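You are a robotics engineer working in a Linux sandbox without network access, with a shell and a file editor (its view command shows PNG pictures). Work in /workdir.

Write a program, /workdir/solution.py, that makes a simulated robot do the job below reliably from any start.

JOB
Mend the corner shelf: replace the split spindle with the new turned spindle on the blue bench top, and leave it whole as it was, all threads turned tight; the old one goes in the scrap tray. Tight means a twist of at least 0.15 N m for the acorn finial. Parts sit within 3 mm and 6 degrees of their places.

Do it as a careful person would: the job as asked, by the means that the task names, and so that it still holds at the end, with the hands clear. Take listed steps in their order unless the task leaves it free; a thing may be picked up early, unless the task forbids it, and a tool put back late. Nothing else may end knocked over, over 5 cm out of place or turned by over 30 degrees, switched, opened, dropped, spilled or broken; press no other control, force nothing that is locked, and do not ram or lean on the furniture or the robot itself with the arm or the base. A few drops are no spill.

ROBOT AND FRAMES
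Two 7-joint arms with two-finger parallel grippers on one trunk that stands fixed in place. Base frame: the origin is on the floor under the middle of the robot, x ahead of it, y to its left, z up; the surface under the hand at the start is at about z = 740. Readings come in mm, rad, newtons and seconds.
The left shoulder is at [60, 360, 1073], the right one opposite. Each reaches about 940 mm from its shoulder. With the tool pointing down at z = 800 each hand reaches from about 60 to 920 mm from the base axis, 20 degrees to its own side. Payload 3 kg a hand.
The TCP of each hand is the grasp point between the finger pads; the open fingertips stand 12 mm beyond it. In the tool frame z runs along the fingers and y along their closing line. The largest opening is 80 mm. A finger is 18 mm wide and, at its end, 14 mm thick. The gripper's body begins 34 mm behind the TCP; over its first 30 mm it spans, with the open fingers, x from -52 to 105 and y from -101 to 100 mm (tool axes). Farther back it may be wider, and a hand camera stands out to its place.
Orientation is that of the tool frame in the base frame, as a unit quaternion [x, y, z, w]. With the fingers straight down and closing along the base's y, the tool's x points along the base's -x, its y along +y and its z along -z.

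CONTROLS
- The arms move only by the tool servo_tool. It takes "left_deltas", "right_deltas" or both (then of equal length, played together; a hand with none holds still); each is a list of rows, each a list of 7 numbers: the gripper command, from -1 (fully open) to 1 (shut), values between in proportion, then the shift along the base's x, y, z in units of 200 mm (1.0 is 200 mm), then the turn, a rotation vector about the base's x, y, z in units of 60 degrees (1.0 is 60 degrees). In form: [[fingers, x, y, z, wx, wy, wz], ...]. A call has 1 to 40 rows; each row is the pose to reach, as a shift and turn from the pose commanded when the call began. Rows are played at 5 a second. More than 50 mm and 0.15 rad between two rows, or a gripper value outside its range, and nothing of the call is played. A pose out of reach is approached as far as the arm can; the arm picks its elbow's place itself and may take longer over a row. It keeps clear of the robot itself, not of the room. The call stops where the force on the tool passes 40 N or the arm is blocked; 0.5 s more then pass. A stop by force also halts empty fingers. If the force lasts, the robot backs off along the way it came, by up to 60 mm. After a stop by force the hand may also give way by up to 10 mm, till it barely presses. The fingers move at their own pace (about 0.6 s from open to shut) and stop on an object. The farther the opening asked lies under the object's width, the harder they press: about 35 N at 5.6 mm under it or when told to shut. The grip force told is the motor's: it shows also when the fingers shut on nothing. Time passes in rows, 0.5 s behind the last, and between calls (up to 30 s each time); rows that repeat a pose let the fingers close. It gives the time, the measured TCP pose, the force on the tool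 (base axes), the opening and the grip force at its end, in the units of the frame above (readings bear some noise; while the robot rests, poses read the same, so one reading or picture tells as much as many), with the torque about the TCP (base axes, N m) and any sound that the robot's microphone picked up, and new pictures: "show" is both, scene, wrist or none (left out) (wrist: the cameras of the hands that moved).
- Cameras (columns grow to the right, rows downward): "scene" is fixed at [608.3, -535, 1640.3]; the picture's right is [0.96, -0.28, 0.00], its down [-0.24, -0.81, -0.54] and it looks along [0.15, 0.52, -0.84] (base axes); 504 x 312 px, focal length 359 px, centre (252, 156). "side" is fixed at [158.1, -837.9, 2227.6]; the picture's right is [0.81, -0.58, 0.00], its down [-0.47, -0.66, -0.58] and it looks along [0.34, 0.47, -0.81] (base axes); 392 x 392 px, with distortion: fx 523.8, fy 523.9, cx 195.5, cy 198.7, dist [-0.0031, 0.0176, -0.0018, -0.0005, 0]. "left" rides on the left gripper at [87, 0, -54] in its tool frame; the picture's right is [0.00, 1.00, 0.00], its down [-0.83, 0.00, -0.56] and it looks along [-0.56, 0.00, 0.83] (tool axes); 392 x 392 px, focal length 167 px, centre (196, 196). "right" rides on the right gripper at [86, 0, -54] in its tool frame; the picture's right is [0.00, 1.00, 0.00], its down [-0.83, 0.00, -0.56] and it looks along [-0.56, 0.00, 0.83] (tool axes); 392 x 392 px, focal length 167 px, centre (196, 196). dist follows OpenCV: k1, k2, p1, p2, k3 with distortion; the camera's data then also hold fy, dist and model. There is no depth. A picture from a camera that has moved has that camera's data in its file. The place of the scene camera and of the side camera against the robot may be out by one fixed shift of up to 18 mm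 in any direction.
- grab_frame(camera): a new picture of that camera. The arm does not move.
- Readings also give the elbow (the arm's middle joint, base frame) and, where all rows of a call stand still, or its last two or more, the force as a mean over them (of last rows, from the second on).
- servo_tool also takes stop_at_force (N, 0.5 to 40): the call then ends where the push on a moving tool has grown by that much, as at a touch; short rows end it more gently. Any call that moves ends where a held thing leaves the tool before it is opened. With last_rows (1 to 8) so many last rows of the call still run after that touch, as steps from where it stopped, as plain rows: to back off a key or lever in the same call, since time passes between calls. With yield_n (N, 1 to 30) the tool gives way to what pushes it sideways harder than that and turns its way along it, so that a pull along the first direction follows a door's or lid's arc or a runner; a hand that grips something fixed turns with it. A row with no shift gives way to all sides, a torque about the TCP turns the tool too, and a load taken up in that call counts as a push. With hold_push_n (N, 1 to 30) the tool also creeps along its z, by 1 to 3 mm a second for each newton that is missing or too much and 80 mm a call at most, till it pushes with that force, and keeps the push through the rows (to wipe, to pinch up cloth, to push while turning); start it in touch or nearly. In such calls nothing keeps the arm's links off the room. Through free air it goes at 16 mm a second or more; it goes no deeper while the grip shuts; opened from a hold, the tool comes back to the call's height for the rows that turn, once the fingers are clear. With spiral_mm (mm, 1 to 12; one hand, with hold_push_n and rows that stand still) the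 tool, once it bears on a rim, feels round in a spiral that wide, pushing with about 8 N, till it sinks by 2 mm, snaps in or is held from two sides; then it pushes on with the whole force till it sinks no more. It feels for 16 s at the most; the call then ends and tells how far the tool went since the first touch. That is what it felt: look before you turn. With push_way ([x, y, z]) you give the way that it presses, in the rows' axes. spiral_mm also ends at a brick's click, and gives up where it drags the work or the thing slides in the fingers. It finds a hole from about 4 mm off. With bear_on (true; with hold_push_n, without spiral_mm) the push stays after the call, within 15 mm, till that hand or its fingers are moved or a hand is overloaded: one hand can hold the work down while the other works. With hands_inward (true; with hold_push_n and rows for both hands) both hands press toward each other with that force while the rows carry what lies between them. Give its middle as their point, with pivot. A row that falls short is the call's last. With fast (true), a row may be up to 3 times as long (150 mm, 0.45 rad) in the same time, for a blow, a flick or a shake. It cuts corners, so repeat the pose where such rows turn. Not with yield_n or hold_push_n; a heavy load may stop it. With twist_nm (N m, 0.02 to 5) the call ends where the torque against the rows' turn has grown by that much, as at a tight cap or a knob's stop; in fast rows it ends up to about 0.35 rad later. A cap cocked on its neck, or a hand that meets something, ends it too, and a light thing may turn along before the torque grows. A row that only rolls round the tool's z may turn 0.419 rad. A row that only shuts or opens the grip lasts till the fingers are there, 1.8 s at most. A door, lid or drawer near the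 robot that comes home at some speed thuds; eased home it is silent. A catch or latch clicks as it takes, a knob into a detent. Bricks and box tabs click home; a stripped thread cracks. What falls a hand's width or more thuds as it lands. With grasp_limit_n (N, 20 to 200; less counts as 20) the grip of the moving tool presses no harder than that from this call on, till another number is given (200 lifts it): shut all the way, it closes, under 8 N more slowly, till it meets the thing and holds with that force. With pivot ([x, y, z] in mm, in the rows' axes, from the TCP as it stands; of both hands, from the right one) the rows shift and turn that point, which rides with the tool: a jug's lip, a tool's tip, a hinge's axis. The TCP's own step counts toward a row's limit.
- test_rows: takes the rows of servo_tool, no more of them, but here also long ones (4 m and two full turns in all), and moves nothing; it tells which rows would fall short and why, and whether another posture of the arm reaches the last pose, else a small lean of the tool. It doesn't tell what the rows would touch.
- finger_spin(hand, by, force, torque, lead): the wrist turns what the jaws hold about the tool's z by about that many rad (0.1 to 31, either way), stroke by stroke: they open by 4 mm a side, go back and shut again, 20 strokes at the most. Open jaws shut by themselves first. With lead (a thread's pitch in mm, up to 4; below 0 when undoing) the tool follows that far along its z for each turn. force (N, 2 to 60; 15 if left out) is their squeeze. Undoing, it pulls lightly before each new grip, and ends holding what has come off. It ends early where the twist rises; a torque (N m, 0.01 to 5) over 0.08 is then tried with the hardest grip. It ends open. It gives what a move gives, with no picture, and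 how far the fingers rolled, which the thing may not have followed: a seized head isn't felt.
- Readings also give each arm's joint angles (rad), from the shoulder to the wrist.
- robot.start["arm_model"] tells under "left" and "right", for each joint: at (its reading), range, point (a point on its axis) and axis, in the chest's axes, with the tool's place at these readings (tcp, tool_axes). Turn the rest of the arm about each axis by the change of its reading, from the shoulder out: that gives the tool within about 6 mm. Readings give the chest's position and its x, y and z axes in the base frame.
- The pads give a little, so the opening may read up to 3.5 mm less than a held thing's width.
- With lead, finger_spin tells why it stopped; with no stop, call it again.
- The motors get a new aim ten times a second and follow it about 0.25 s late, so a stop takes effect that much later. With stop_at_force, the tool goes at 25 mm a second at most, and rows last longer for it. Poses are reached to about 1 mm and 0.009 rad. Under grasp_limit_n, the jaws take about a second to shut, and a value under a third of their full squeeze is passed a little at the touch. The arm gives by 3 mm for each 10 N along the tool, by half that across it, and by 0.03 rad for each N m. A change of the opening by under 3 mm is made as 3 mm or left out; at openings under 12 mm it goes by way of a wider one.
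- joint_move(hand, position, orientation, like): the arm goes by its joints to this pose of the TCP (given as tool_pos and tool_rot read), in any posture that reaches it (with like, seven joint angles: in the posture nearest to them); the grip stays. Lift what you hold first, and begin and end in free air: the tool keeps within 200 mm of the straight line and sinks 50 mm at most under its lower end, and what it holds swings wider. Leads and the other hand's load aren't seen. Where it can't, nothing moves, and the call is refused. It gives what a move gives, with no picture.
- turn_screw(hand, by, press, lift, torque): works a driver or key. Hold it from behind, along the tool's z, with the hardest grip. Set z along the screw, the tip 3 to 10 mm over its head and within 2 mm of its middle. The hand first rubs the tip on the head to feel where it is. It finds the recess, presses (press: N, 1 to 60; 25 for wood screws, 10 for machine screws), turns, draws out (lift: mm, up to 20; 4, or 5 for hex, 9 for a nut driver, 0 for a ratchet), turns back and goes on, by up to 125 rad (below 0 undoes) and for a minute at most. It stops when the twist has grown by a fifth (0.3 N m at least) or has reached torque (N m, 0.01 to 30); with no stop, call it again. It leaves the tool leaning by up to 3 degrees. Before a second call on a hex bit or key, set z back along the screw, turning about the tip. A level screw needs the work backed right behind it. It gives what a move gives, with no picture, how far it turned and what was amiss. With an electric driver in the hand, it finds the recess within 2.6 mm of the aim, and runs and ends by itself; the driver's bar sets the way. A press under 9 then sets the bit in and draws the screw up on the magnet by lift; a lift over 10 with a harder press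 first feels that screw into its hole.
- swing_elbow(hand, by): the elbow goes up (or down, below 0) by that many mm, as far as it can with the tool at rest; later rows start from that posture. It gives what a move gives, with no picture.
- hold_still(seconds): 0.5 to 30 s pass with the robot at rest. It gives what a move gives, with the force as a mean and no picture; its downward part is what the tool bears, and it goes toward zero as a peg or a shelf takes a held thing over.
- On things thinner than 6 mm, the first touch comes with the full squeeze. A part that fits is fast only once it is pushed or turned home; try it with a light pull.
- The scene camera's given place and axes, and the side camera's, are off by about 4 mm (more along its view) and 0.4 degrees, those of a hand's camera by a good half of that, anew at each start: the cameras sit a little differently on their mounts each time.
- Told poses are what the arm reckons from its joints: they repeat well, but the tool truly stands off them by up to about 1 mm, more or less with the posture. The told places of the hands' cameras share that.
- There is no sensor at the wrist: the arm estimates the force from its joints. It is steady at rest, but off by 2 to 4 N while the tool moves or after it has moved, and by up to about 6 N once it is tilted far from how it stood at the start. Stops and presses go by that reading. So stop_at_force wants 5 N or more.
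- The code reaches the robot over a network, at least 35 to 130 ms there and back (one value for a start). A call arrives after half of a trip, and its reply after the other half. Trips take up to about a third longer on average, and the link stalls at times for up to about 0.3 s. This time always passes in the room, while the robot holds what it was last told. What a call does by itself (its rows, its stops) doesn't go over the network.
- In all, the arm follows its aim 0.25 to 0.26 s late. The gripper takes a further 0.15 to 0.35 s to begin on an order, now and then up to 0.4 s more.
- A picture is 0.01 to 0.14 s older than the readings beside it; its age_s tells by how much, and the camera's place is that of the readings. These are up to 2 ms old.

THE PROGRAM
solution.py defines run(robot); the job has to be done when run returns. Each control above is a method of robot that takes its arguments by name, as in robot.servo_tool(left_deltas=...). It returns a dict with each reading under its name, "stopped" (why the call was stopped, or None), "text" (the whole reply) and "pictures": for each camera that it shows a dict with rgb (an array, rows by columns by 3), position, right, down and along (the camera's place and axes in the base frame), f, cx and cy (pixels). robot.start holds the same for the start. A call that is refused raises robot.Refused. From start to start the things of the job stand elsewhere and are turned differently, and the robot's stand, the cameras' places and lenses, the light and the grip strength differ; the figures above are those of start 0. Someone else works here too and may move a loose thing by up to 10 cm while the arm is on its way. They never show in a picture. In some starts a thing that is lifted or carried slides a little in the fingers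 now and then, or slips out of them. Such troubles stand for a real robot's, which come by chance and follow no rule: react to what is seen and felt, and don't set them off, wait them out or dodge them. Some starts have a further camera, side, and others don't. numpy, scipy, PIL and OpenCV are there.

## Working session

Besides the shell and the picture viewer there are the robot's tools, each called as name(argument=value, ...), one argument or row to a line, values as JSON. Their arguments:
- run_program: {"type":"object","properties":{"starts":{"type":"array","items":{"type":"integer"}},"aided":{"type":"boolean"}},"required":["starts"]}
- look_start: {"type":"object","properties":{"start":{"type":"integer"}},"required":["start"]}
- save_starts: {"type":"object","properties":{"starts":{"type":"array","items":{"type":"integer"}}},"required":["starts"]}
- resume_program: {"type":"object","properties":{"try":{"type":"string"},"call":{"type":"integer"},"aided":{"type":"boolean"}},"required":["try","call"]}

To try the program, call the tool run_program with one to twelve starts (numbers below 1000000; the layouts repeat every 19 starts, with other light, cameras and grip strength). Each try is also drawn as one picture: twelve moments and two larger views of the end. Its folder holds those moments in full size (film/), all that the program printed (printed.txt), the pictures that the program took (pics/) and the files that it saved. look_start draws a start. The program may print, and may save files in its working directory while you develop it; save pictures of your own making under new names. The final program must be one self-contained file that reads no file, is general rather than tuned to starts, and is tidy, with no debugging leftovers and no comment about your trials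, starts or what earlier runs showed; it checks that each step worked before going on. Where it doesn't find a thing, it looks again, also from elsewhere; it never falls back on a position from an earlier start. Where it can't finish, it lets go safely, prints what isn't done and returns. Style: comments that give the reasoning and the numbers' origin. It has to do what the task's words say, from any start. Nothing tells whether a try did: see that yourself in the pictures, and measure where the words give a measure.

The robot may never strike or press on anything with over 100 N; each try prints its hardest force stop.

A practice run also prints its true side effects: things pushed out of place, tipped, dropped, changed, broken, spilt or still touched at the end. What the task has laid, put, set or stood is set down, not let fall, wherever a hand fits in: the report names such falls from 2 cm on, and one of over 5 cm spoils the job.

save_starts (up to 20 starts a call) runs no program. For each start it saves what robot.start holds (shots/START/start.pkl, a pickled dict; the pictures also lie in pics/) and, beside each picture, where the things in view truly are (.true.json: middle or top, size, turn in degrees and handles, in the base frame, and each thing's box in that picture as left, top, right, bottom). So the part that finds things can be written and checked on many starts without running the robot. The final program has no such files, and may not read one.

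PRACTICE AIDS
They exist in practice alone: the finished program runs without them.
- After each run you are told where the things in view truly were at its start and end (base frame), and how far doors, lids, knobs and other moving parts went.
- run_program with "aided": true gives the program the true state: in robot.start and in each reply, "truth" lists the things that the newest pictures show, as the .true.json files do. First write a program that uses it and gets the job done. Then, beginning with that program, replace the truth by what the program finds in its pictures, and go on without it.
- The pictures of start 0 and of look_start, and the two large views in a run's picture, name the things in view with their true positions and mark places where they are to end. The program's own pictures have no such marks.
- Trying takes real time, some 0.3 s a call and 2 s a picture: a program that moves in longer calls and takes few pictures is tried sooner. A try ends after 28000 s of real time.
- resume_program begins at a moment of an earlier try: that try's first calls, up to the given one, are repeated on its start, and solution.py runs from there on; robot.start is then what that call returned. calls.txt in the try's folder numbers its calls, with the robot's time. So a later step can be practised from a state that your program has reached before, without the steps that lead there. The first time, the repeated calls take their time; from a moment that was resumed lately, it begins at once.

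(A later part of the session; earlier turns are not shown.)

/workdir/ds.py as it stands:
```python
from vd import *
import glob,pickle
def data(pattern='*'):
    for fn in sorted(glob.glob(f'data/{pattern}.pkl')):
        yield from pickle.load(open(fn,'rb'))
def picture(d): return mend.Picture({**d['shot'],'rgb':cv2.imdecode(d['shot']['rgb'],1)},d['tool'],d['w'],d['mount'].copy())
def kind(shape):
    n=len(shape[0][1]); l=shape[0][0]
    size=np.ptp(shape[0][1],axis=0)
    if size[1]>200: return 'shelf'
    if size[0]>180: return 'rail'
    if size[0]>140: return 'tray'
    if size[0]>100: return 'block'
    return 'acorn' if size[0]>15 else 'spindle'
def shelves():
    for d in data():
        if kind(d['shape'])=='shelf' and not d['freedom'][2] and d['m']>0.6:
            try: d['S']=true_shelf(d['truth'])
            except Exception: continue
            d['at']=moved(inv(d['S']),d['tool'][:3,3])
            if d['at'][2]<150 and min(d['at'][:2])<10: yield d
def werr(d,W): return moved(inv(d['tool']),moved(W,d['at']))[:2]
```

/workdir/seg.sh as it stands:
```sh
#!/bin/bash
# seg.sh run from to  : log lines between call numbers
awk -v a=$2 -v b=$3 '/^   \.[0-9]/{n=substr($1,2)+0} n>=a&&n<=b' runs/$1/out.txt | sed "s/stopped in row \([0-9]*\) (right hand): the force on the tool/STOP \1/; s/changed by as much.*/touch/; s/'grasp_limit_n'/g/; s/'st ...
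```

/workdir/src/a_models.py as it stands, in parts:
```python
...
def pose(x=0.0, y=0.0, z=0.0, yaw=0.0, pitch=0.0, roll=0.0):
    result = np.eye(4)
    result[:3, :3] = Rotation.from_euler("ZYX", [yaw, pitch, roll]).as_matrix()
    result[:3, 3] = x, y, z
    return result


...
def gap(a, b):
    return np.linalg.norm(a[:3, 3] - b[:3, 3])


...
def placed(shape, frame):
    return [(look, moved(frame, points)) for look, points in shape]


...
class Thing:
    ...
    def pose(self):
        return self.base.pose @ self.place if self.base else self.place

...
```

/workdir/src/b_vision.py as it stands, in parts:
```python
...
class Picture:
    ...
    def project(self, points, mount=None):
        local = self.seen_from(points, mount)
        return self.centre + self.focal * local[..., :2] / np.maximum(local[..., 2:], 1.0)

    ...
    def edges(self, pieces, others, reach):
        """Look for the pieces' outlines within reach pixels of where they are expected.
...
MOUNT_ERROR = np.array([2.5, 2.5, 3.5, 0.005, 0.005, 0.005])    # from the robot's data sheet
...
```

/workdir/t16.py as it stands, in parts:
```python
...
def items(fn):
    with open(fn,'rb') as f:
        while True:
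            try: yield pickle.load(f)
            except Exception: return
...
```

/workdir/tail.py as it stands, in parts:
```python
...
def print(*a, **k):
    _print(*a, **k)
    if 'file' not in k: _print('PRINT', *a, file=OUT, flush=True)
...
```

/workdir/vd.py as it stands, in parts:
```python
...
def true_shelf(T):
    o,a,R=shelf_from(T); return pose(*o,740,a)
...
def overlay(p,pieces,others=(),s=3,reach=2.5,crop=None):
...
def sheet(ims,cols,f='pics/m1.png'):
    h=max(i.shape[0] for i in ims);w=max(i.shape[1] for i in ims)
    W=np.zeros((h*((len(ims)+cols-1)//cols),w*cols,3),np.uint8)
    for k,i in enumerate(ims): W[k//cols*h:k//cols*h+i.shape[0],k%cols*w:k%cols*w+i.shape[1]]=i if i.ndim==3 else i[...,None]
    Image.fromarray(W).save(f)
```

```bash
cd /workdir; grep -n "^STEP" runs/027_start10/out.txt | tail -5; ./seg.sh 027_start10 240 390 170 | awk '/fit@.*held/{k=$1; if(k==last){c++; if(c>1) next} else c=0; last=k} {print}' | head -170
```

```text
273:STEP 9 call 182 real 448: fit the new spindle
370:STEP 10 call 220 real 499: fit the lower rail
401:STEP 11 call 247 real 545: fit the upper rail
789:STEP 12 call 381 real 958: put down what the hand holds
790:STEP 13 call 381 real 958: clear the hand away
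 .240 472s r 2 [455.2, 65.8, 869.7] q3 0.925 q7 -2.44 F [-0.1, -3.2, 0.7] w 23.9 38.8 
 .241 473s r 2 [455.2, 65.6, 868.8] q3 0.923 q7 -2.44 F [0.3, -3.4, 1.1] w 23.9 38.8 
 .242 474s r 2 [455.8, 65.0, 869.4] q3 0.929 q7 -2.449 F [-0.6, -3.4, -0.6] w 23.9 38.7 
 .243 478s r 15 [455.5, 65.0, 837.0] q3 0.862 q7 -2.414 F [1.1, -3.1, 1.2] w 23.9 38.7 {saf: 6} STOP 15 touch
 .244 479s r 1 [455.5, 65.0, 837.0] q3 0.862 q7 -2.414 F [1.0, -3.1, 1.2] w 46.0 0.1 {g: 200} 
 .245 480s r 3 [455.5, 64.5, 863.1] q3 0.909 q7 -2.436 F [0.4, -2.4, 1.5] w 46.0 0.0 
 .246 482s r 1 [455.5, 64.6, 863.0] q3 0.909 q7 -2.436 F [0.3, -2.4, 1.4] w 0.0 30.0 {g: 200} 
 .247 484s r 9 [455.6, 64.8, 850.4] q3 0.883 q7 -2.424 F [-0.7, -1.0, 1.6] w 0.0 30.4 {saf: 6} STOP 9 touch
STEP 11 call 247 real 545: fit the upper rail
 .248 486s r 1 [455.6, 64.8, 850.4] q3 0.883 q7 -2.424 F [-0.9, -1.0, 1.8] w 22.0 0.1 {g: 200} 
 .249 486s r 2 [455.8, 64.6, 868.4] q3 0.92 q7 -2.445 F [-0.4, -3.2, 0.4] w 22.0 0.1 
 .250 489s r 10 [474.7, -249.3, 869.3] q3 0.984 q7 -2.25 F [1.5, -2.4, 1.1] w 22.0 0.1 
 fit@251 rail 0.88 [ 469.87 -246.53 741.01 -29.84] err (([-0.34, 0.41, 0.99]), 'tilt', 0.5, 0) 
 .252 491s r 4 [475.8, -249.2, 805.5] q3 0.667 q7 -1.923 F [-0.5, -0.7, 0.2] w 22.0 0.2 
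 fit@253 rail 0.79 [ 469.59 -246.2 741.01 -29.81] err (([-0.63, 0.73, 0.99]), 'tilt', 0.5, 0) 
 .254 492s r 1 [475.8, -249.2, 805.5] q3 0.667 q7 -1.923 F [-0.5, -0.6, 0.3] w 46.0 0.1 {g: 200} 
 .255 494s r 10 [475.5, -249.9, 756.5] q3 0.454 q7 -1.759 F [-2.0, -1.6, -1.1] w 46.0 0.1 {saf: 6} 
 .256 495s r 2 [474.9, -248.7, 757.6] q3 0.459 q7 -1.765 F [-2.5, -1.8, 0.0] w 46.0 0.0 
 .257 496s r 2 [474.5, -249.2, 756.9] q3 0.463 q7 -1.768 F [-3.2, -1.6, -1.2] w 46.0 0.0 
 .258 497s r 2 [475.7, -249.5, 756.7] q3 0.464 q7 -1.772 F [-3.1, -2.7, -1.7] w 46.0 0.1 
 .259 499s r 1 [474.9, -249.3, 756.8] q3 0.452 q7 -1.756 F [-1.5, -2.4, 0.4] w 23.9 38.8 {g: 200} 
 .260 500s r 4 [475.4, -249.7, 768.6] q3 0.501 q7 -1.794 F [0.6, -0.6, 0.2] w 23.9 39.3 
 inhand@261 upper gallery rail [-2.9 -0.3 7.6] tilt 0
 fit@261 held rail 0.85 [-6.19 -0.22 15.77] err (([-1.12, 0.57, 0.84]), 'tilt', 0.7, 0) 
 .262 502s r 4 [474.6, -249.6, 788.7] q3 0.586 q7 -1.861 F [0.0, -2.6, -1.1] w 23.9 39.0 
 .263 504s r 5 [474.8, -249.8, 874.5] q3 1.012 q7 -2.274 F [1.9, -3.0, 0.4] w 23.9 38.5 
 .264 506s r 8 [656.0, -66.0, 873.3] q3 0.627 q7 -1.393 F [0.9, -1.6, -0.3] w 23.9 39.3 
 .265 507s r 4 [589.9, 31.0, 873.2] q3 0.667 q7 -1.192 F [0.8, -1.9, 0.0] w 23.9 38.6 
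 inhand@266 upper gallery rail [-3.6 -0.1 7.2] tilt 0
 fit@266 shelf 0.77 [ 533.15 117.6 740. -145.61] err [1.4 0.21 0.76] 
 fit@266 held rail 0.75 [-5.87 0.1 16.25] err (([-0.24, 0.03, -0.1 ]), 'tilt', 0.5, 0) 
 fit@266 held rail 0.54 [-2.13 0.14 16.05] err (([ 1.77, -3.05, 0.13]), 'tilt', 0.2, 0) 
 .267 510s r 2 [592.2, 31.8, 869.3] q3 0.656 q7 -1.185 F [-0.9, -3.2, -2.6] w 23.9 39.0 
 .268 511s r 2 [592.8, 31.5, 869.4] q3 0.654 q7 -1.194 F [-1.1, -3.3, -1.9] w 23.9 39.3 
 .269 512s r 2 [591.7, 31.8, 869.2] q3 0.656 q7 -1.192 F [-0.9, -3.2, -1.7] w 23.9 39.3 
 .270 514s r 14 [592.1, 31.7, 859.3] q3 0.644 q7 -1.187 F [-0.6, -1.8, 1.4] w 23.9 38.9 {saf: 6} STOP 6 touch
 .271 515s r 10 [592.3, 31.7, 857.6] q3 0.637 q7 -1.182 F [-1.1, -2.8, 1.1] w 23.9 39.2 {saf: 6} STOP 4 touch
 .272 516s r 10 [591.8, 31.5, 856.4] q3 0.641 q7 -1.189 F [-0.2, -2.0, 0.1] w 23.9 39.0 {saf: 6} STOP 3 touch
 .273 518s r 9 [591.8, 32.3, 851.9] q3 0.634 q7 -1.185 F [-1.5, -0.5, -0.2] w 23.9 38.7 {saf: 6} STOP 5 touch
 .274 519s r 5 [591.7, 31.3, 869.5] q3 0.651 q7 -1.197 F [-1.4, -3.3, 0.4] w 23.9 39.4 
 .275 520s r 2 [591.8, 31.8, 873.4] q3 0.654 q7 -1.199 F [-1.3, -3.0, 0.0] w 23.9 39.1 
 inhand@276 upper gallery rail [-3. 0.2 7.3] tilt 6
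 fit@276 shelf 0.73 [ 532.77 117.27 740. -145.8 ] err [ 0.72 -0.06 0.56] 
 fit@276 held rail 0.67 [-5.09 0.26 16.31] err (([-0.48, 0.64, 0.15]), 'tilt', 5.5, 6) 
 fit@276 held rail 0.67 [-0.43 0.27 15.8 ] err (([ 2.14, -3.2 , 0.74]), 'tilt', 5.4, 6) 
 .277 523s r 2 [592.5, 30.3, 869.9] q3 0.7 q7 -1.264 F [-1.2, -2.5, 0.6] w 23.9 39.3 
 inhand@278 upper gallery rail [-3.2 -0.8 8.2] tilt 0
 fit@278 shelf 0.7 [ 532.97 117.48 740. -145.77] err [0.97 0.14 0.6 ] 
 fit@278 held rail 0.77 [-5.23 0.02 16.36] err (([-1.02, -0. , 1.01]), 'tilt', 0.7, 0) 
 fit@278 held rail 0.68 [-0.63 -0.01 15.96] err (([ 1.61, -3.83, 1.02]), 'tilt', 0.9, 0) 
 .279 526s r 2 [591.4, 31.0, 868.5] q3 0.693 q7 -1.253 F [-1.5, -2.1, 1.4] w 23.9 39.2 
 .280 527s r 2 [592.4, 30.6, 868.1] q3 0.691 q7 -1.255 F [-1.1, -1.8, 1.7] w 23.9 38.6 
 .281 528s r 2 [591.4, 30.9, 869.2] q3 0.695 q7 -1.255 F [1.2, -2.5, 0.1] w 23.9 39.0 
 .282 530s r 15 [591.5, 31.1, 860.3] q3 0.684 q7 -1.251 F [-0.3, -1.9, 1.6] w 23.9 38.7 {saf: 6} STOP 6 touch
 .283 531s r 11 [591.6, 30.9, 856.9] q3 0.672 q7 -1.239 F [-0.2, -1.9, -0.5] w 23.9 38.8 {saf: 6} STOP 4 touch
 .284 532s r 10 [591.9, 31.1, 857.6] q3 0.675 q7 -1.244 F [0.8, -0.2, -0.9] w 23.9 39.4 {saf: 6} STOP 3 touch
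 .285 536s r 20 [590.7, 31.9, 850.6] q3 0.654 q7 -1.232 F [1.6, -3.1, 2.2] w 23.9 38.4 {'hold_push_n': 8, 'spiral_mm': 3} the right tool went since the first touch: [-1.2
 .286 537s r 5 [590.9, 31.7, 869.2] q3 0.674 q7 -1.243 F [-0.4, -1.2, -1.3] w 23.9 39.1 
 .287 538s r 2 [590.7, 31.6, 875.1] q3 0.679 q7 -1.246 F [-2.1, -1.9, -2.1] w 23.9 38.5 
 .288 539s r 2 [592.0, 31.1, 872.5] q3 0.688 q7 -1.258 F [-1.6, -2.2, -1.0] w 23.9 39.1 
 inhand@289 upper gallery rail [-2.4 -0.8 7.7] tilt 5
 fit@289 shelf 0.76 [ 533.1 117.42 740. -145.73] err [1.16 0.07 0.64] 
 fit@289 held rail 0.69 [-4.29 -0.29 16.39] err (([-1.06, 0.66, 0.57]), 'tilt', 4.4, 5) 
 fit@289 held rail 0.64 [-0.95 -0.25 15.56] err (([ 0.83, -2.2 , 1.17]), 'tilt', 4.3, 5) 
 .290 542s r 2 [592.2, 29.9, 868.6] q3 0.728 q7 -1.318 F [0.5, -1.0, 0.3] w 23.9 38.7 
 inhand@291 upper gallery rail [-2.6 0.1 8.1] tilt 1
 fit@291 shelf 0.75 [ 533.02 117.34 740. -145.72] err [ 1.1 -0.02 0.65] 
 fit@291 held rail 0.79 [-4.15 0.01 16.4 ] err (([-0.33, 0.64, 0.99]), 'tilt', 0.3, 1) 
 fit@291 held rail 0.72 [-0.81 -0. 15.77] err (([ 1.62, -2.2 , 1.11]), 'tilt', 0.6, 1) 
 .292 545s r 2 [592.7, 31.4, 868.8] q3 0.719 q7 -1.309 F [0.7, -1.3, -0.9] w 23.9 39.1 
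 .293 546s r 2 [591.4, 30.4, 868.5] q3 0.726 q7 -1.316 F [0.6, -1.8, 0.9] w 23.9 38.2 
 .294 547s r 2 [592.2, 30.1, 868.3] q3 0.726 q7 -1.318 F [-0.6, -1.5, 0.3] w 23.9 39.3 
 .295 549s r 14 [592.6, 30.9, 857.1] q3 0.703 q7 -1.3 F [-1.6, -1.7, 0.5] w 23.9 38.8 {saf: 6} STOP 7 touch
 .296 550s r 10 [592.5, 31.0, 857.0] q3 0.703 q7 -1.302 F [-2.1, -1.0, 0.4] w 23.9 38.6 {saf: 6} STOP 3 touch
 .297 554s r 20 [591.2, 32.2, 850.2] q3 0.674 q7 -1.271 F [-0.2, -2.7, 1.8] w 23.9 38.8 {'hold_push_n': 8, 'spiral_mm': 3} the right tool went since the first touch: [-1.
 .298 555s r 5 [592.0, 31.9, 868.8] q3 0.691 q7 -1.279 F [-2.5, -2.4, -0.4] w 23.9 39.2 
 .299 556s r 2 [591.6, 32.1, 876.9] q3 0.7 q7 -1.285 F [-1.7, -2.8, 0.2] w 23.9 39.0 
 .300 557s r 2 [592.2, 30.5, 872.5] q3 0.721 q7 -1.319 F [-3.2, -3.4, 0.3] w 23.9 38.9 
 inhand@301 upper gallery rail [-3. -0.1 8. ] tilt 4
 fit@301 shelf 0.72 [ 532.98 117.43 740. -145.6 ] err [1.25 0.04 0.77] 
 fit@301 held rail 0.74 [-3.45 0.03 16.62] err (([-0.24, 0.1 , 0.66]), 'tilt', 3.4, 4) 
 fit@301 held rail 0.69 [ 0.06 0. 15.86] err (([ 1.82, -2.89, 0.89]), 'tilt', 3.1, 4) 
 .302 560s r 2 [592.1, 30.7, 868.7] q3 0.747 q7 -1.361 F [-0.3, -2.7, -0.4] w 23.9 39.1 
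 inhand@303 upper gallery rail [-2.3 -0.2 8.3] tilt 1
 fit@303 shelf 0.71 [ 532.93 117.62 740. -145.67] err [1.09 0.25 0.7 ] 
 fit@303 held rail 0.8 [-3.51 0.2 16.83] err (([-0.82, 0.54, 0.92]), 'tilt', 0.4, 1) 
 fit@303 held rail 0.69 [ 0.46 0.18 16. ] err (([ 1.49, -2.81, 0.93]), 'tilt', 0.4, 1) 
 .304 563s r 2 [592.0, 30.7, 868.3] q3 0.745 q7 -1.351 F [-1.2, -2.2, 0.2] w 23.9 38.6 
 .305 564s r 2 [593.3, 31.2, 869.2] q3 0.749 q7 -1.365 F [-2.4, -0.5, -0.6] w 23.9 39.0 
 .306 565s r 2 [592.3, 30.6, 869.0] q3 0.747 q7 -1.36 F [-1.4, -0.8, -0.5] w 23.9 39.4 
 .307 568s r 15 [592.7, 30.8, 857.0] q3 0.724 q7 -1.346 F [-3.1, -1.0, -0.9] w 23.9 39.4 {saf: 6} STOP 8 touch
 .308 569s r 10 [592.7, 30.8, 857.0] q3 0.724 q7 -1.346 F [-2.5, -2.3, 1.5] w 23.9 38.6 {saf: 6} STOP 3 touch
 .309 572s r 20 [591.1, 31.6, 850.2] q3 0.705 q7 -1.33 F [-1.1, -1.9, 0.4] w 23.9 39.4 {'hold_push_n': 8, 'spiral_mm': 3} the right tool went since the first touch: [-1.7
 .310 574s r 5 [591.0, 31.5, 868.8] q3 0.724 q7 -1.335 F [-1.2, -1.2, -0.4] w 23.9 39.3 
PRINT Trying to fit the upper rail: the upper rail doesn't go home
 .311 575s r 2 [591.2, 31.5, 876.1] q3 0.731 q7 -1.339 F [0.2, 1.3, -0.6] w 23.9 38.9 
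 .312 576s r 4 [657.9, -65.5, 875.7] q3 0.709 q7 -1.527 F [-3.4, -0.7, -0.4] w 23.9 39.2 
 .313 578s r 8 [474.6, -250.4, 873.2] q3 1.185 q7 -2.313 F [-1.2, -1.6, 0.8] w 23.9 39.0 
 inhand@314 upper gallery rail [-2. -0.8 7.7] tilt 5
 fit@314 held rail 0.94 [-2.11 -0.27 16.79] err (([-0.81, -0.11, 0.28]), 'tilt', 4.5, 5) 
 .315 581s r 7 [475.4, -249.4, 767.0] q3 0.75 q7 -2.128 F [-0.5, -1.4, -0.3] w 23.9 39.5 
 .316 583s r 7 [475.9, -249.4, 756.3] q3 0.723 q7 -2.128 F [-1.3, -2.6, 2.1] w 23.9 38.9 {saf: 6} STOP 7 touch
 .317 584s r 1 [475.8, -249.3, 756.3] q3 0.719 q7 -2.121 F [-1.2, -2.2, 0.5] w 46.0 0.1 {g: 200} 
 .318 586s r 6 [475.4, -249.7, 868.7] q3 1.152 q7 -2.314 F [-0.6, -2.5, -0.3] w 46.0 0.0 
 .319 587s r 4 [475.4, -248.8, 869.1] q3 1.14 q7 -2.18 F [-0.2, -0.3, 0.9] w 46.0 0.1 
 fit@320 rail 0.89 [ 470.47 -245.71 740.91 -29.89] err (([0.26, 0.25, 0.9 ]), 'tilt', 0.5, 0) 
 .321 589s r 4 [476.4, -248.5, 804.4] q3 0.74 q7 -1.857 F [-2.1, -1.4, 1.8] w 46.0 0.0 
 fit@322 rail 0.8 [ 470.01 -245.79 740.91 -29.83] err (([-0.19, 0.17, 0.9 ]), 'tilt', 0.5, 0) 
 .323 590s r 1 [476.5, -248.6, 804.6] q3 0.742 q7 -1.857 F [-2.1, -1.4, 1.7] w 46.0 0.0 {g: 200} 
 .324 592s r 10 [476.2, -248.4, 756.8] q3 0.536 q7 -1.7 F [0.3, -2.8, -0.5] w 46.0 0.1 {saf: 6} 
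 .325 593s r 2 [475.6, -249.5, 756.6] q3 0.534 q7 -1.7 F [0.5, -2.7, -0.3] w 46.0 0.1 
 .326 594s r 2 [475.0, -248.1, 756.9] q3 0.536 q7 -1.703 F [-0.4, -3.6, -0.5] w 46.0 0.1 
 .327 595s r 2 [475.4, -249.1, 756.8] q3 0.522 q7 -1.684 F [0.3, -3.1, 0.8] w 46.0 0.1 
 .328 597s r 1 [475.5, -249.1, 756.7] q3 0.522 q7 -1.682 F [0.3, -3.1, 0.8] w 23.9 38.8 {g: 200} 
 .329 598s r 4 [474.8, -249.2, 768.8] q3 0.569 q7 -1.721 F [1.1, -1.8, 0.7] w 23.9 38.8 
 inhand@330 upper gallery rail [-3.5 -0.5 7.8] tilt 0
 fit@330 held rail 0.85 [-6.78 -0.3 15.75] err (([-1.13, 0.42, 1.04]), 'tilt', 0.6, 0) 
 .331 600s r 4 [475.0, -249.2, 788.6] q3 0.653 q7 -1.791 F [0.2, -0.9, -0.1] w 23.9 39.0 
 .332 601s r 5 [475.1, -249.3, 874.6] q3 1.166 q7 -2.222 F [-1.1, -2.3, -0.1] w 23.9 38.5 
 .333 603s r 8 [658.2, -65.6, 873.3] q3 0.675 q7 -1.375 F [-3.0, -1.4, -0.3] w 23.9 39.0 
 .334 605s r 4 [591.7, 30.9, 873.9] q3 0.714 q7 -1.182 F [-0.8, -3.3, 0.0] w 23.9 38.7 
 inhand@335 upper gallery rail [-3.6 -0.3 7.9] tilt 0
 fit@335 shelf 0.77 [ 533.72 117.62 740. -145.63] err [1.94 0.24 0.73] 
 fit@335 held rail 0.79 [-6.7 -0.36 16.15] err (([-0.54, 0.83, 0.69]), 'tilt', 0.7, 0) 
 fit@335 held rail 0.5 [-2.84 -0.26 15.78] err (([ 1.55, -2.38, 1.09]), 'tilt', 0.6, 0) 
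 .336 608s r 2 [593.0, 30.4, 868.7] q3 0.696 q7 -1.162 F [-2.6, -4.0, 1.1] w 23.9 38.5 
 .337 609s r 2 [592.2, 30.5, 869.5] q3 0.698 q7 -1.161 F [-2.5, -3.6, 0.3] w 23.9 39.5 
 .338 610s r 2 [592.8, 31.4, 869.0] q3 0.702 q7 -1.168 F [-2.3, -3.9, -0.9] w 23.9 39.3 
 .339 612s r 14 [592.9, 31.9, 859.3] q3 0.688 q7 -1.159 F [0.7, -2.9, -0.2] w 23.9 39.5 {saf: 6} STOP 7 touch
 .340 613s r 11 [593.2, 31.3, 857.7] q3 0.682 q7 -1.155 F [-1.1, -1.4, 1.5] w 23.9 39.1 {saf: 6} STOP 4 touch
 .341 614s r 10 [593.1, 31.4, 857.5] q3 0.682 q7 -1.159 F [0.5, -1.6, 2.5] w 23.9 38.9 {saf: 6} STOP 3 touch
 .342 615s r 4 [593.3, 31.2, 869.3] q3 0.698 q7 -1.175 F [1.1, -1.4, 0.2] w 23.9 38.7 
 .343 616s r 2 [593.3, 31.2, 873.4] q3 0.703 q7 -1.178 F [-1.4, -2.9, 0.6] w 23.9 39.4 
 inhand@344 upper gallery rail [-4.5 -0.3 8.3] tilt 2
 fit@344 shelf 0.69 [ 532.78 117.32 740. -145.72] err [ 0.86 -0.03 0.65] 
 .345 619s r 9 [532.6, 117.9, 1140.6] q3 0.853 q7 -1.164 F [-1.6, -2.8, -1.6] w 23.9 38.9 
 .346 621s r 7 [350.7, -8.1, 1140.0] q3 0.805 q7 -1.581 F [-0.6, -2.1, -0.2] w 23.9 39.1 
 .347 622s r 4 [384.2, -83.5, 1140.1] q3 0.649 q7 -1.73 F [0.8, -2.1, 0.6] w 23.9 38.7 
 .348 625s r 12 [383.7, -82.9, 1139.7] q3 0.869 q7 -0.454 F [-1.5, -2.2, -1.5] w 23.9 38.9 
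 inhand@349 upper gallery rail [-4.4 0.1 7.7] tilt 2
 search@349 shelf 0.51 [462.39 90.49 740. -50.65] err [39.04 54.4 95.71]
 .350 632s r 22 [383.4, -82.9, 1139.2] q3 0.424 q7 -3.021 F [-1.8, -2.9, 0.0] w 23.9 39.0 
 .351 633s r 4 [383.2, -82.4, 1140.3] q3 0.374 q7 -3.271 F [-1.2, -1.9, -1.3] w 23.9 39.5 
 .352 635s r 6 [462.7, 90.8, 1139.3] q3 0.541 q7 -2.929 F [0.2, -1.3, -1.3] w 23.9 38.9 
 .353 637s r 9 [544.0, 156.7, 873.7] q3 0.424 q7 -2.803 F [-0.7, -2.4, 0.8] w 23.9 39.1 
 inhand@354 upper gallery rail [-4.1 0.2 7.6] tilt 2
 fit@354 shelf 0.06 [465.02 86.67 740. -52.88] err [41.25 47.03 93.48] 
 .355 640s r 9 [461.9, 89.9, 1139.9] q3 0.595 q7 -2.925 F [-0.5, -2.6, -0.1] w 23.9 38.5 
 .356 641s r 5 [435.1, -31.1, 1140.2] q3 0.483 q7 -3.196 F [-0.1, -0.6, 1.7] w 23.9 39.1 
 .357 646s r 22 [434.9, -30.9, 1140.3] q3 0.754 q7 -0.421 F [-1.1, -2.2, -0.1] w 23.9 38.4 
 .358 647s r 3 [435.0, -30.8, 1139.3] q3 0.784 q7 -0.154 F [-1.4, -2.0, 1.5] w 23.9 38.8 
 inhand@359 upper gallery rail [-4.2 0.1 11.3] tilt 1
 search@359 shelf 0.41 [ 532.7 117.25 740. -146.52] err [-0.48 0.14 -0.15]
 .360 650s r 6 [467.0, -207.6, 1140.0] q3 0.541 q7 -0.206 F [-1.0, -2.2, 1.7] w 23.9 38.5 
 inhand@361 upper gallery rail [-4.3 0.1 11. ] tilt 1
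 search@361 shelf 0.8 [ 532.1 118.35 740. -146.4 ] err [-0.9 1.21 -0.04]
 .362 653s r 5 [380.7, -82.6, 1140.4] q3 0.658 q7 -0.295 F [0.2, -1.2, -0.9] w 23.9 39.0 
 inhand@363 upper gallery rail [-4.2 -0.2 11.4] tilt 1
 search@363 shelf 0.41 [ 533.94 117.87 740. -146.76] err [ 0.39 0.84 -0.39]
 .364 656s r 7 [505.7, 84.7, 1139.1] q3 0.918 q7 0.168 F [-2.3, -3.0, 0.1] w 23.9 39.0 
 inhand@365 upper gallery rail [-4.6 0. 11.1] tilt 0
 search@365 shelf 0.5 [ 533.27 116.92 740. -146.26] err [ 0.5 -0.27 0.1 ]
 .366 660s r 7 [380.7, -83.7, 1140.6] q3 0.695 q7 -0.323 F [-0.8, -1.9, -0.9] w 23.9 39.2 
 inhand@367 upper gallery rail [-4.3 -0.1 11.6] tilt 1
 search@367 shelf 0.43 [ 205.82 -135.52 740. -50.8 ] err [-217.55 -171.84 95.57]
 .368 664s r 12 [397.9, -452.5, 1140.6] q3 0.094 q7 -1.03 F [1.8, -3.4, 0.9] w 23.9 39.1 
 .369 666s r 9 [398.5, -451.5, 1140.0] q3 0.286 q7 -0.185 F [-0.4, -2.3, 0.3] w 23.9 38.9 
 inhand@370 upper gallery rail [-3.8 -0.5 11. ] tilt 1
 search@370 shelf 0.5 [ 312.62 -746.1 740. -89.64] err [-136.79 -837.72 56.73]
 .371 670s r 9 [318.0, -716.2, 1140.2] q3 -0.082 q7 -0.649 F [-0.8, -2.0, 0.7] w 23.9 38.8 
```

View /workdir/runs/027_start10/film.png

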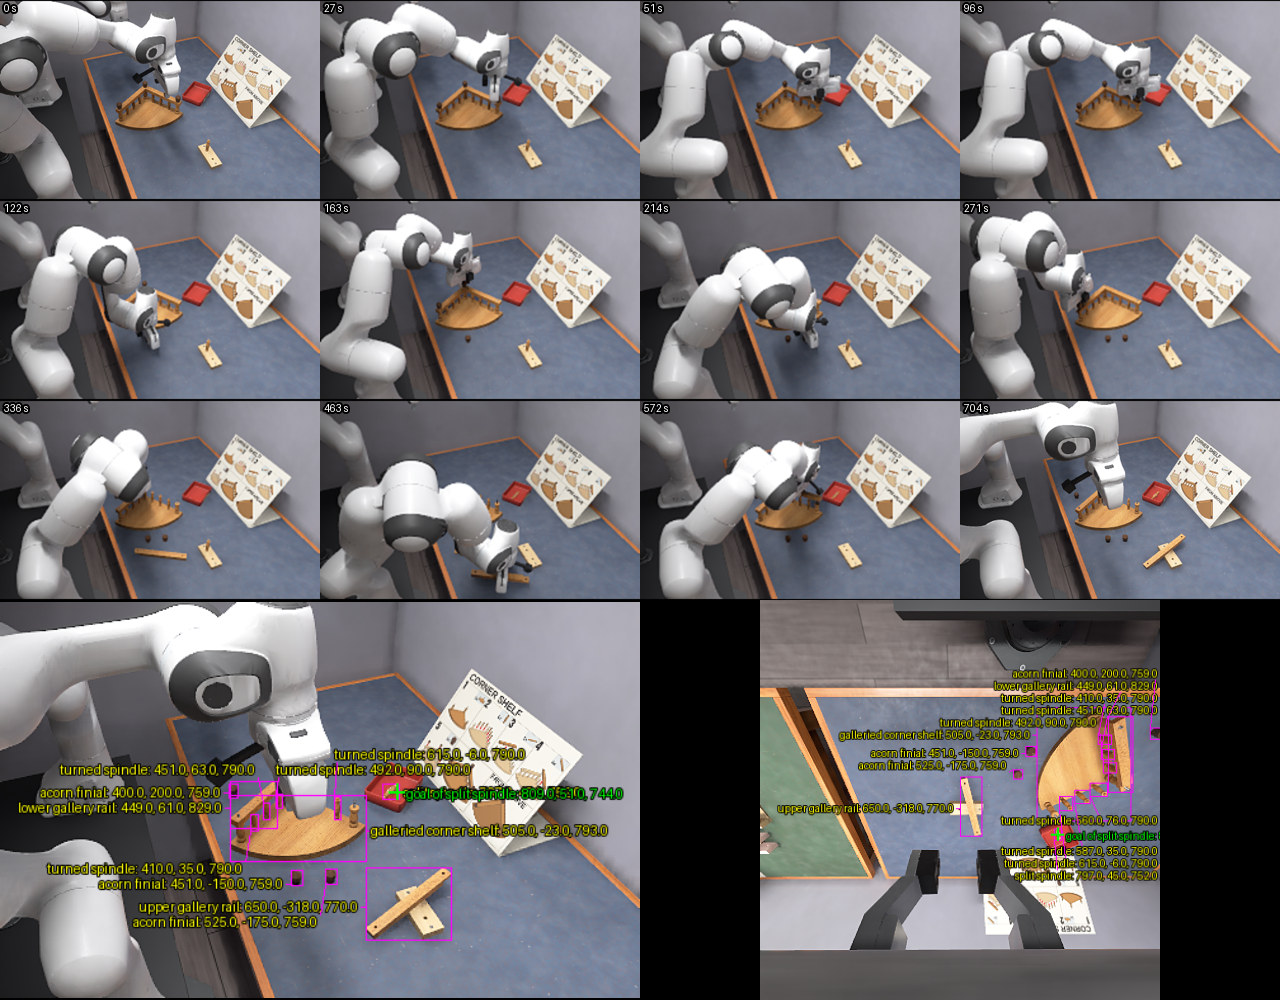

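```bash
cd /workdir && python t16.py; grep "fit@.*shelf" runs/027_start10/out.txt | head -22 | cut -c1-170; cat > dv.py <<'E'
"view logged fits from the data set: dv.py run:n[h|t] ... (t: true shelf pose)"
from ds import *
import sys
ims=[]
for a in sys.argv[1:]:
    run,ns=a.split(':'); D=list(data(run))
    for n in ns.split(','):
        d=[d for d in D if d['n']==int(n.rstrip('ht')) and (d['axes'] is not None)==n.endswith('h')][0]
        W=true_shelf(d['truth']) if n.endswith('t') else d['W']
        ims.append(overlay(picture(d),placed(d['shape'],W),d['others'],s=2,reach=3)[:660])
print({k:v for k,v in d['shot'].items() if k!='rgb'})
sheet(ims,2)
E
python dv.py 027_start10:266,266t,266h,253
```

```text
027_start0 75; 027_start10 69; 027_start42 63; 027_start45 63;   fit@20  shelf 0.92 [ 534.97  115.98  740.   -146.67] err [-0.49  0.15  0.22] [-0.76  0.05 -2.54  0.82 -2.64 -0.14]
  fit@28  shelf 0.96 [ 533.8   115.66  740.   -146.43] err [-1.28 -0.26  0.46] 
  fit@46  shelf 0.8 [ 532.63  115.97  739.96 -145.81] err [-0.02 -0.22  0.51] 
  fit@59  shelf 0.87 [ 533.18  116.67  740.   -146.17] err [-0.04  0.58  0.15] 
  fit@77  shelf 0.92 [ 533.88  116.27  738.52 -146.23] err [ 0.12 -0.47 -0.03] 
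  fit@91  shelf 0.83 [ 533.43  116.52  740.   -146.23] err [-0.32 -0.22 -0.03] 
  fit@109  shelf 0.89 [ 532.7   113.07  739.29 -146.93] err [-1.15 -3.6  -0.69] 
  fit@120  shelf 0.82 [ 532.24  117.1   740.   -146.22] err [-0.49  0.18  0.03] 
  fit@128  shelf 0.85 [ 532.88  116.76  737.98 -145.63] err [ 1.08 -0.33  0.62] 
  fit@139  shelf 0.83 [ 532.03  117.55  740.   -145.87] err [-0.16  0.53  0.37] 
  fit@147  shelf 1.0 [ 532.15  117.49  739.68 -146.04] err [-0.29  0.52  0.21] 
  fit@159  shelf 0.75 [ 531.82  118.24  740.   -145.63] err [0.01 1.15 0.61] 
  fit@161  shelf 0.7 [ 532.66  117.81  740.   -146.56] err [-0.61  1.01 -0.32] 
  fit@167  shelf 0.74 [ 531.61  118.42  739.12 -144.98] err [1.01 0.96 1.25] 
  fit@202  shelf 0.97 [ 532.1   118.41  740.   -146.19] err [-0.41  1.3   0.04] 
  fit@204  shelf 0.97 [ 532.35  117.48  740.   -146.18] err [-0.14  0.36  0.05] 
  fit@212  shelf 0.97 [ 532.42  118.29  740.   -146.24] err [-0.32  1.17  0.08] 
  fit@214  shelf 0.99 [ 532.18  117.7   740.   -146.29] err [-0.64  0.61  0.02] 
  fit@239  shelf 1.0 [ 532.09  117.89  740.   -146.1 ] err [-0.42  0.66  0.27] 
  fit@266  shelf 0.77 [ 533.15  117.6   740.   -145.61] err [1.4  0.21 0.76] 
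  fit@276  shelf 0.73 [ 532.77  117.27  740.   -145.8 ] err [ 0.72 -0.06  0.56] 
  fit@278  shelf 0.7 [ 532.97  117.48  740.   -145.77] err [0.97 0.14 0.6 ] 
{'position': array([ 549.3, -291.9,  858.8]), 'right': array([-0.5 , -0.87, -0.  ]), 'down': array([-0.71,  0.41,  0.57]), 'along': array([-0.49,  0.29, -0.82]), 'f': 166.9, 'cx': 196.0, 'cy': 196.0, 'age_s': 0.038}
```

View /workdir/pics/m1.png

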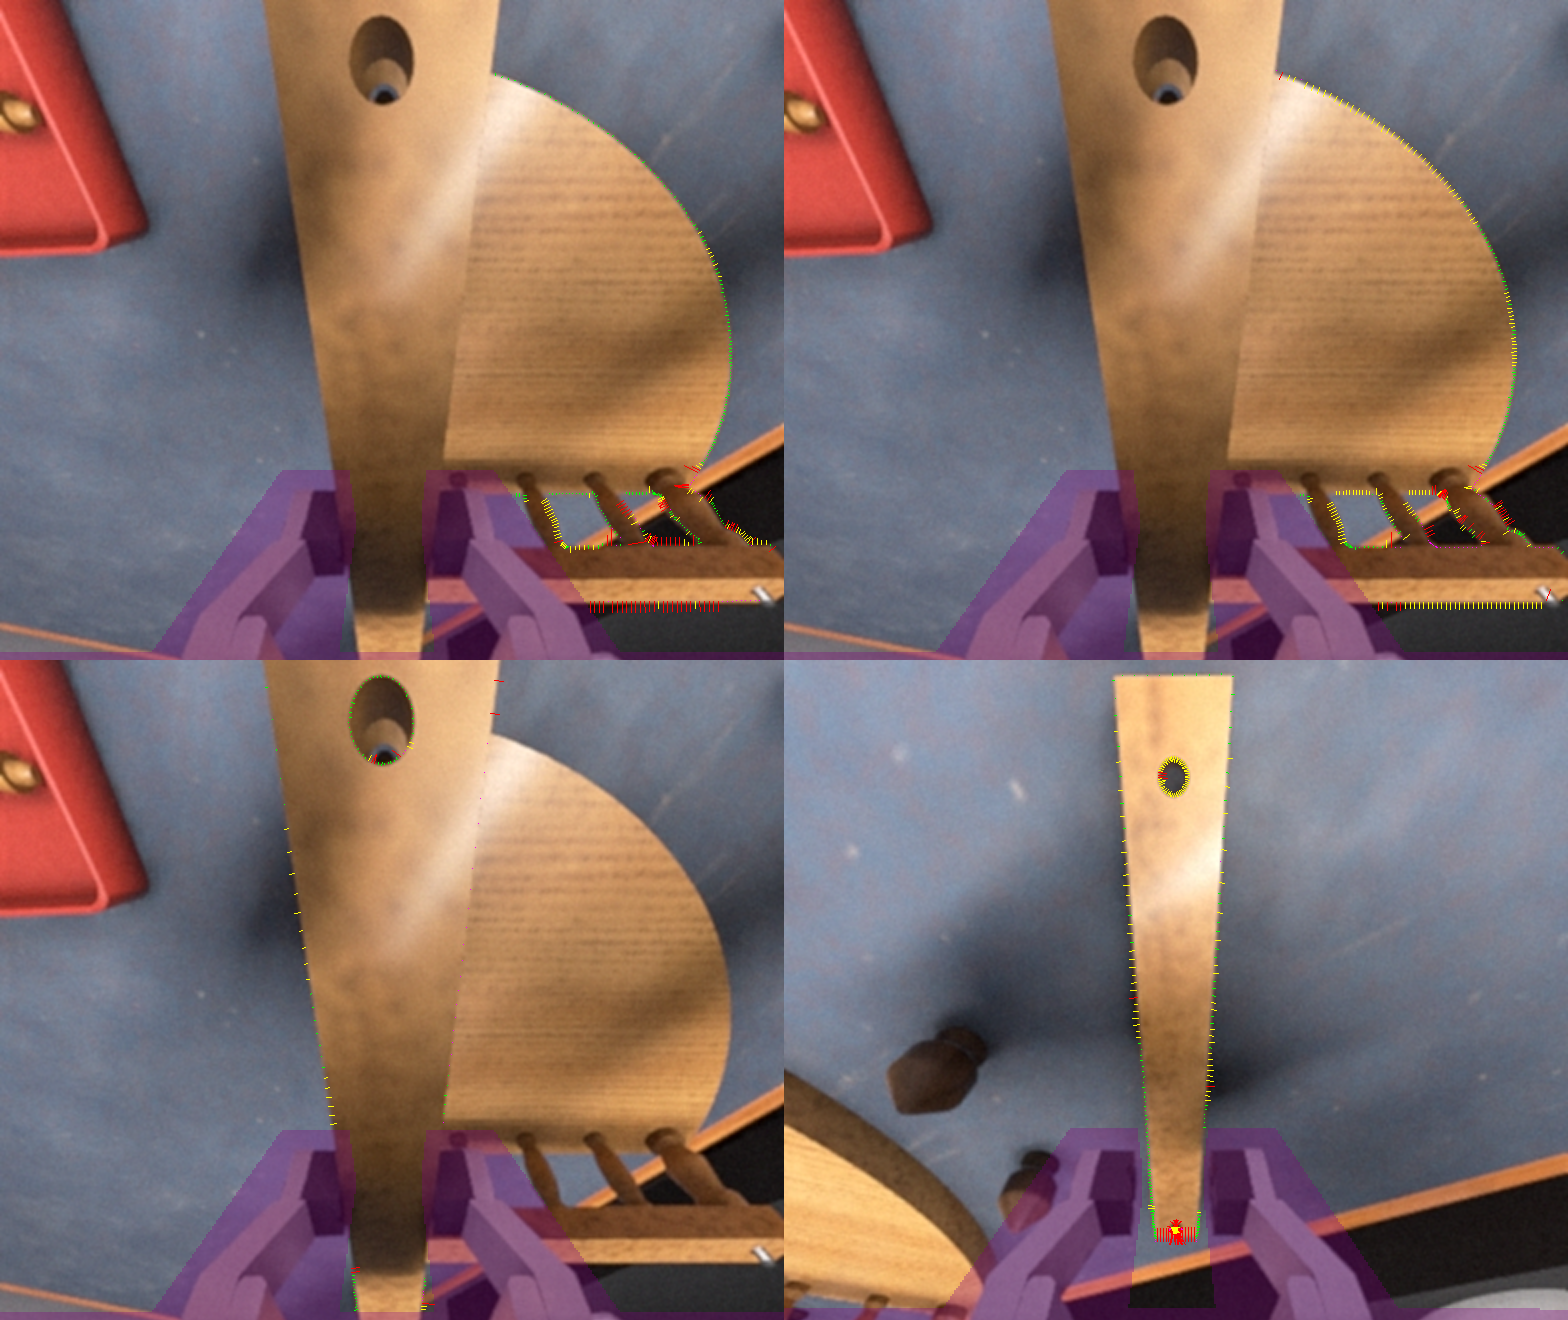

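```bash
cd /workdir && cat > t20.py <<'E'
"bundle: mount (+focal) from all shelf pictures of a run at the true shelf pose"
from ds import *
import sys
for run in sys.argv[1:]:
    D=[]
    for d in data(run):
        if kind(d['shape'])=='shelf' and d['m']>0.6 and not d['freedom'][2] and not 23<d['w']<24:
            try: d['S']=true_shelf(d['truth'])
            except Exception: continue
            if gap(d['S'],d['W'])<6: D.append(d)
    D=D[:22]; P=[picture(d) for d in D]; f0=P[0].focal; m0=D[-1]['mount'].copy()
    print(run,len(D),'calib',m0*[1,1,1,1e3,1e3,1e3])
    for wf in (0,1):
        v=np.r_[m0/MOUNT_ERROR,0,0,0,0]
        def res(v,S):
            out=[]
            for p,d,(pt,n,f) in zip(P,D,S):
                p.focal=f0*(1+wf*v[6]/100)
                out.append(((p.project(pt+v[7:]*0.7,v[:6]*MOUNT_ERROR)-f)*n).sum(1))
            return np.concatenate(out)
        for reach in (3,2.5,2.5):
            S=[]
            for p,d in zip(P,D):
                p.mount=v[:6]*MOUNT_ERROR; p.focal=f0*(1+wf*v[6]/100)
                pt,n,f,ok=p.edges(placed(d['shape'],pose(*v[7:]*0.7)@d['S']),list(d['others']),reach); S.append((pt[ok]-v[7:]*0.7,n[ok],f[ok]))
            if reach==3: r0=np.median(np.abs(res(v,S)))
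            v=least_squares(lambda v:np.r_[res(v,S),np.repeat(v,25)/5],v,loss='cauchy',f_scale=0.5).x
        print('    ',v[:6]*MOUNT_ERROR*[1,1,1,1e3,1e3,1e3],'f%',round(wf*v[6],2),'off',v[7:]*.7,'med',r0.round(3),np.median(np.abs(res(v,S))).round(3),'mean',np.median(res(v,S)).round(2))
E
python t20.py 027_start10 027_start0 027_start42 027_start45 026_start3 019_start41 019_start62; grep -h "fit@.*shelf.*\] \[" runs/027*/out.txt runs/026*/out.txt
```

```text
027_start10 11 calib [-0.76  0.05 -2.54  0.82 -2.64 -0.14]
     [-0.8  -0.12 -2.65  0.9  -2.8  -2.9 ] f% -0.0 off [-0.45  0.43  0.25] med 0.514 0.383 mean -0.03
     [-0.82 -0.15 -2.2   1.08 -2.89 -3.01] f% 0.25 off [-0.42  0.38  0.29] med 0.514 0.377 mean -0.03
027_start0 16 calib [-1.91 -2.95  2.5  -1.95  1.88  3.39]
     [-1.31 -2.65  2.3  -2.34  0.37  3.17] f% -0.0 off [ 0.34  0.42 -0.37] med 0.453 0.327 mean -0.12
     [-1.31 -2.74  2.1  -2.78  0.36  3.13] f% -0.11 off [ 0.33  0.42 -0.36] med 0.453 0.322 mean -0.12
027_start42 12 calib [-2.4   2.29 -1.03  0.12 -6.3  -1.71]
     [-2.82  2.09 -0.89 -0.2  -4.72 -1.22] f% -0.0 off [ 0.   -0.94  0.11] med 0.5 0.287 mean 0.0
     [-2.83  2.07 -0.97 -0.27 -4.65 -1.24] f% -0.05 off [-0.   -0.93  0.12] med 0.5 0.288 mean -0.0
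027_start45 12 calib [-1.17  1.01  5.45 -0.37 -0.45  1.41]
     [-1.21  0.99  5.29 -0.76  0.5   0.94] f% 0.0 off [-1.01 -0.42 -0.18] med 0.63 0.295 mean -0.02
     [-1.2   0.98  5.15 -0.89  0.43  0.91] f% -0.09 off [-1.02 -0.41 -0.18] med 0.63 0.295 mean -0.03
026_start3 15 calib [-2.26  1.76  9.67 -1.05  3.4   0.24]
     [-2.2   1.3   9.82 -1.96  2.99  1.22] f% 0.0 off [-0.01 -0.28  0.05] med 0.352 0.299 mean 0.03
     [-2.23  1.35 10.17 -1.54  3.    1.36] f% 0.19 off [ 0.01 -0.32  0.06] med 0.352 0.296 mean 0.03
019_start41 15 calib [-2.52  1.01  0.79  0.95 -2.6  -1.02]
     [-2.14  0.36  1.21  0.03 -3.3  -1.51] f% -0.0 off [ 0.48 -0.57  0.08] med 0.468 0.302 mean 0.06
     [-2.03  0.2  -0.52 -1.81 -3.68 -1.68] f% -0.78 off [ 0.49 -0.53 -0.19] med 0.468 0.305 mean 0.05
019_start62 20 calib [-1.87  0.1   0.1   2.23  0.01  2.05]
     [-2.12 -0.17  0.43  1.32  1.17  0.39] f% 0.0 off [ 0.1  -0.48  0.12] med 0.386 0.294 mean 0.06
     [-2.21 -0.3  -0.51  0.19  1.52  0.21] f% -0.53 off [ 0.13 -0.46  0.06] med 0.386 0.286 mean 0.05
  fit@36  shelf 0.91 [ 769.9  -242.33  740.     95.31] err [0.67 0.28 0.07] [-1.35 -2.98  2.59 -2.44 -0.27  4.11]
  fit@441  shelf 0.92 [ 769.28 -242.2   740.     95.18] err [ 0.4   0.19 -0.09] [-1.91 -2.95  2.5  -1.95  1.88  3.39]
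  fit@20  shelf 0.92 [ 534.97  115.98  740.   -146.67] err [-0.49  0.15  0.22] [-0.76  0.05 -2.54  0.82 -2.64 -0.14]
  fit@19  shelf 0.97 [ 778.04 -201.52  740.    105.02] err [-0.29 -0.94 -0.07] [-2.4   2.29 -1.03  0.12 -6.3  -1.71]
  fit@366  shelf 0.98 [ 773.32 -204.53  740.    104.39] err [-0.14 -0.76 -0.12] [-2.86  2.24 -0.97  0.13 -4.05 -3.08]
  fit@20  shelf 0.97 [593.2  -69.83 740.   104.26] err [-0.97 -0.52  0.03] [-1.17  1.01  5.45 -0.37 -0.45  1.41]
  fit@365  shelf 0.97 [589.52 -72.33 740.   103.8 ] err [-1.1  -0.32 -0.02] [-1.22  1.01  5.57 -0.9   0.42  0.96]
  fit@36  shelf 0.92 [ 769.9  -247.2   740.     95.68] err [0.52 0.49 0.2 ] [-1.25 -3.09  2.66 -2.38 -0.56  5.11]
  fit@35  shelf 0.97 [593.02  77.71 740.   162.73] err [-0.01  0.15 -0.08] [-2.26  1.76  9.67 -1.05  3.4   0.24]
  fit@385  shelf 0.97 [594.26  73.13 740.   163.12] err [ 0.32 -0.08  0.23] [-2.    1.71  9.64 -0.65  1.55  2.97]
```

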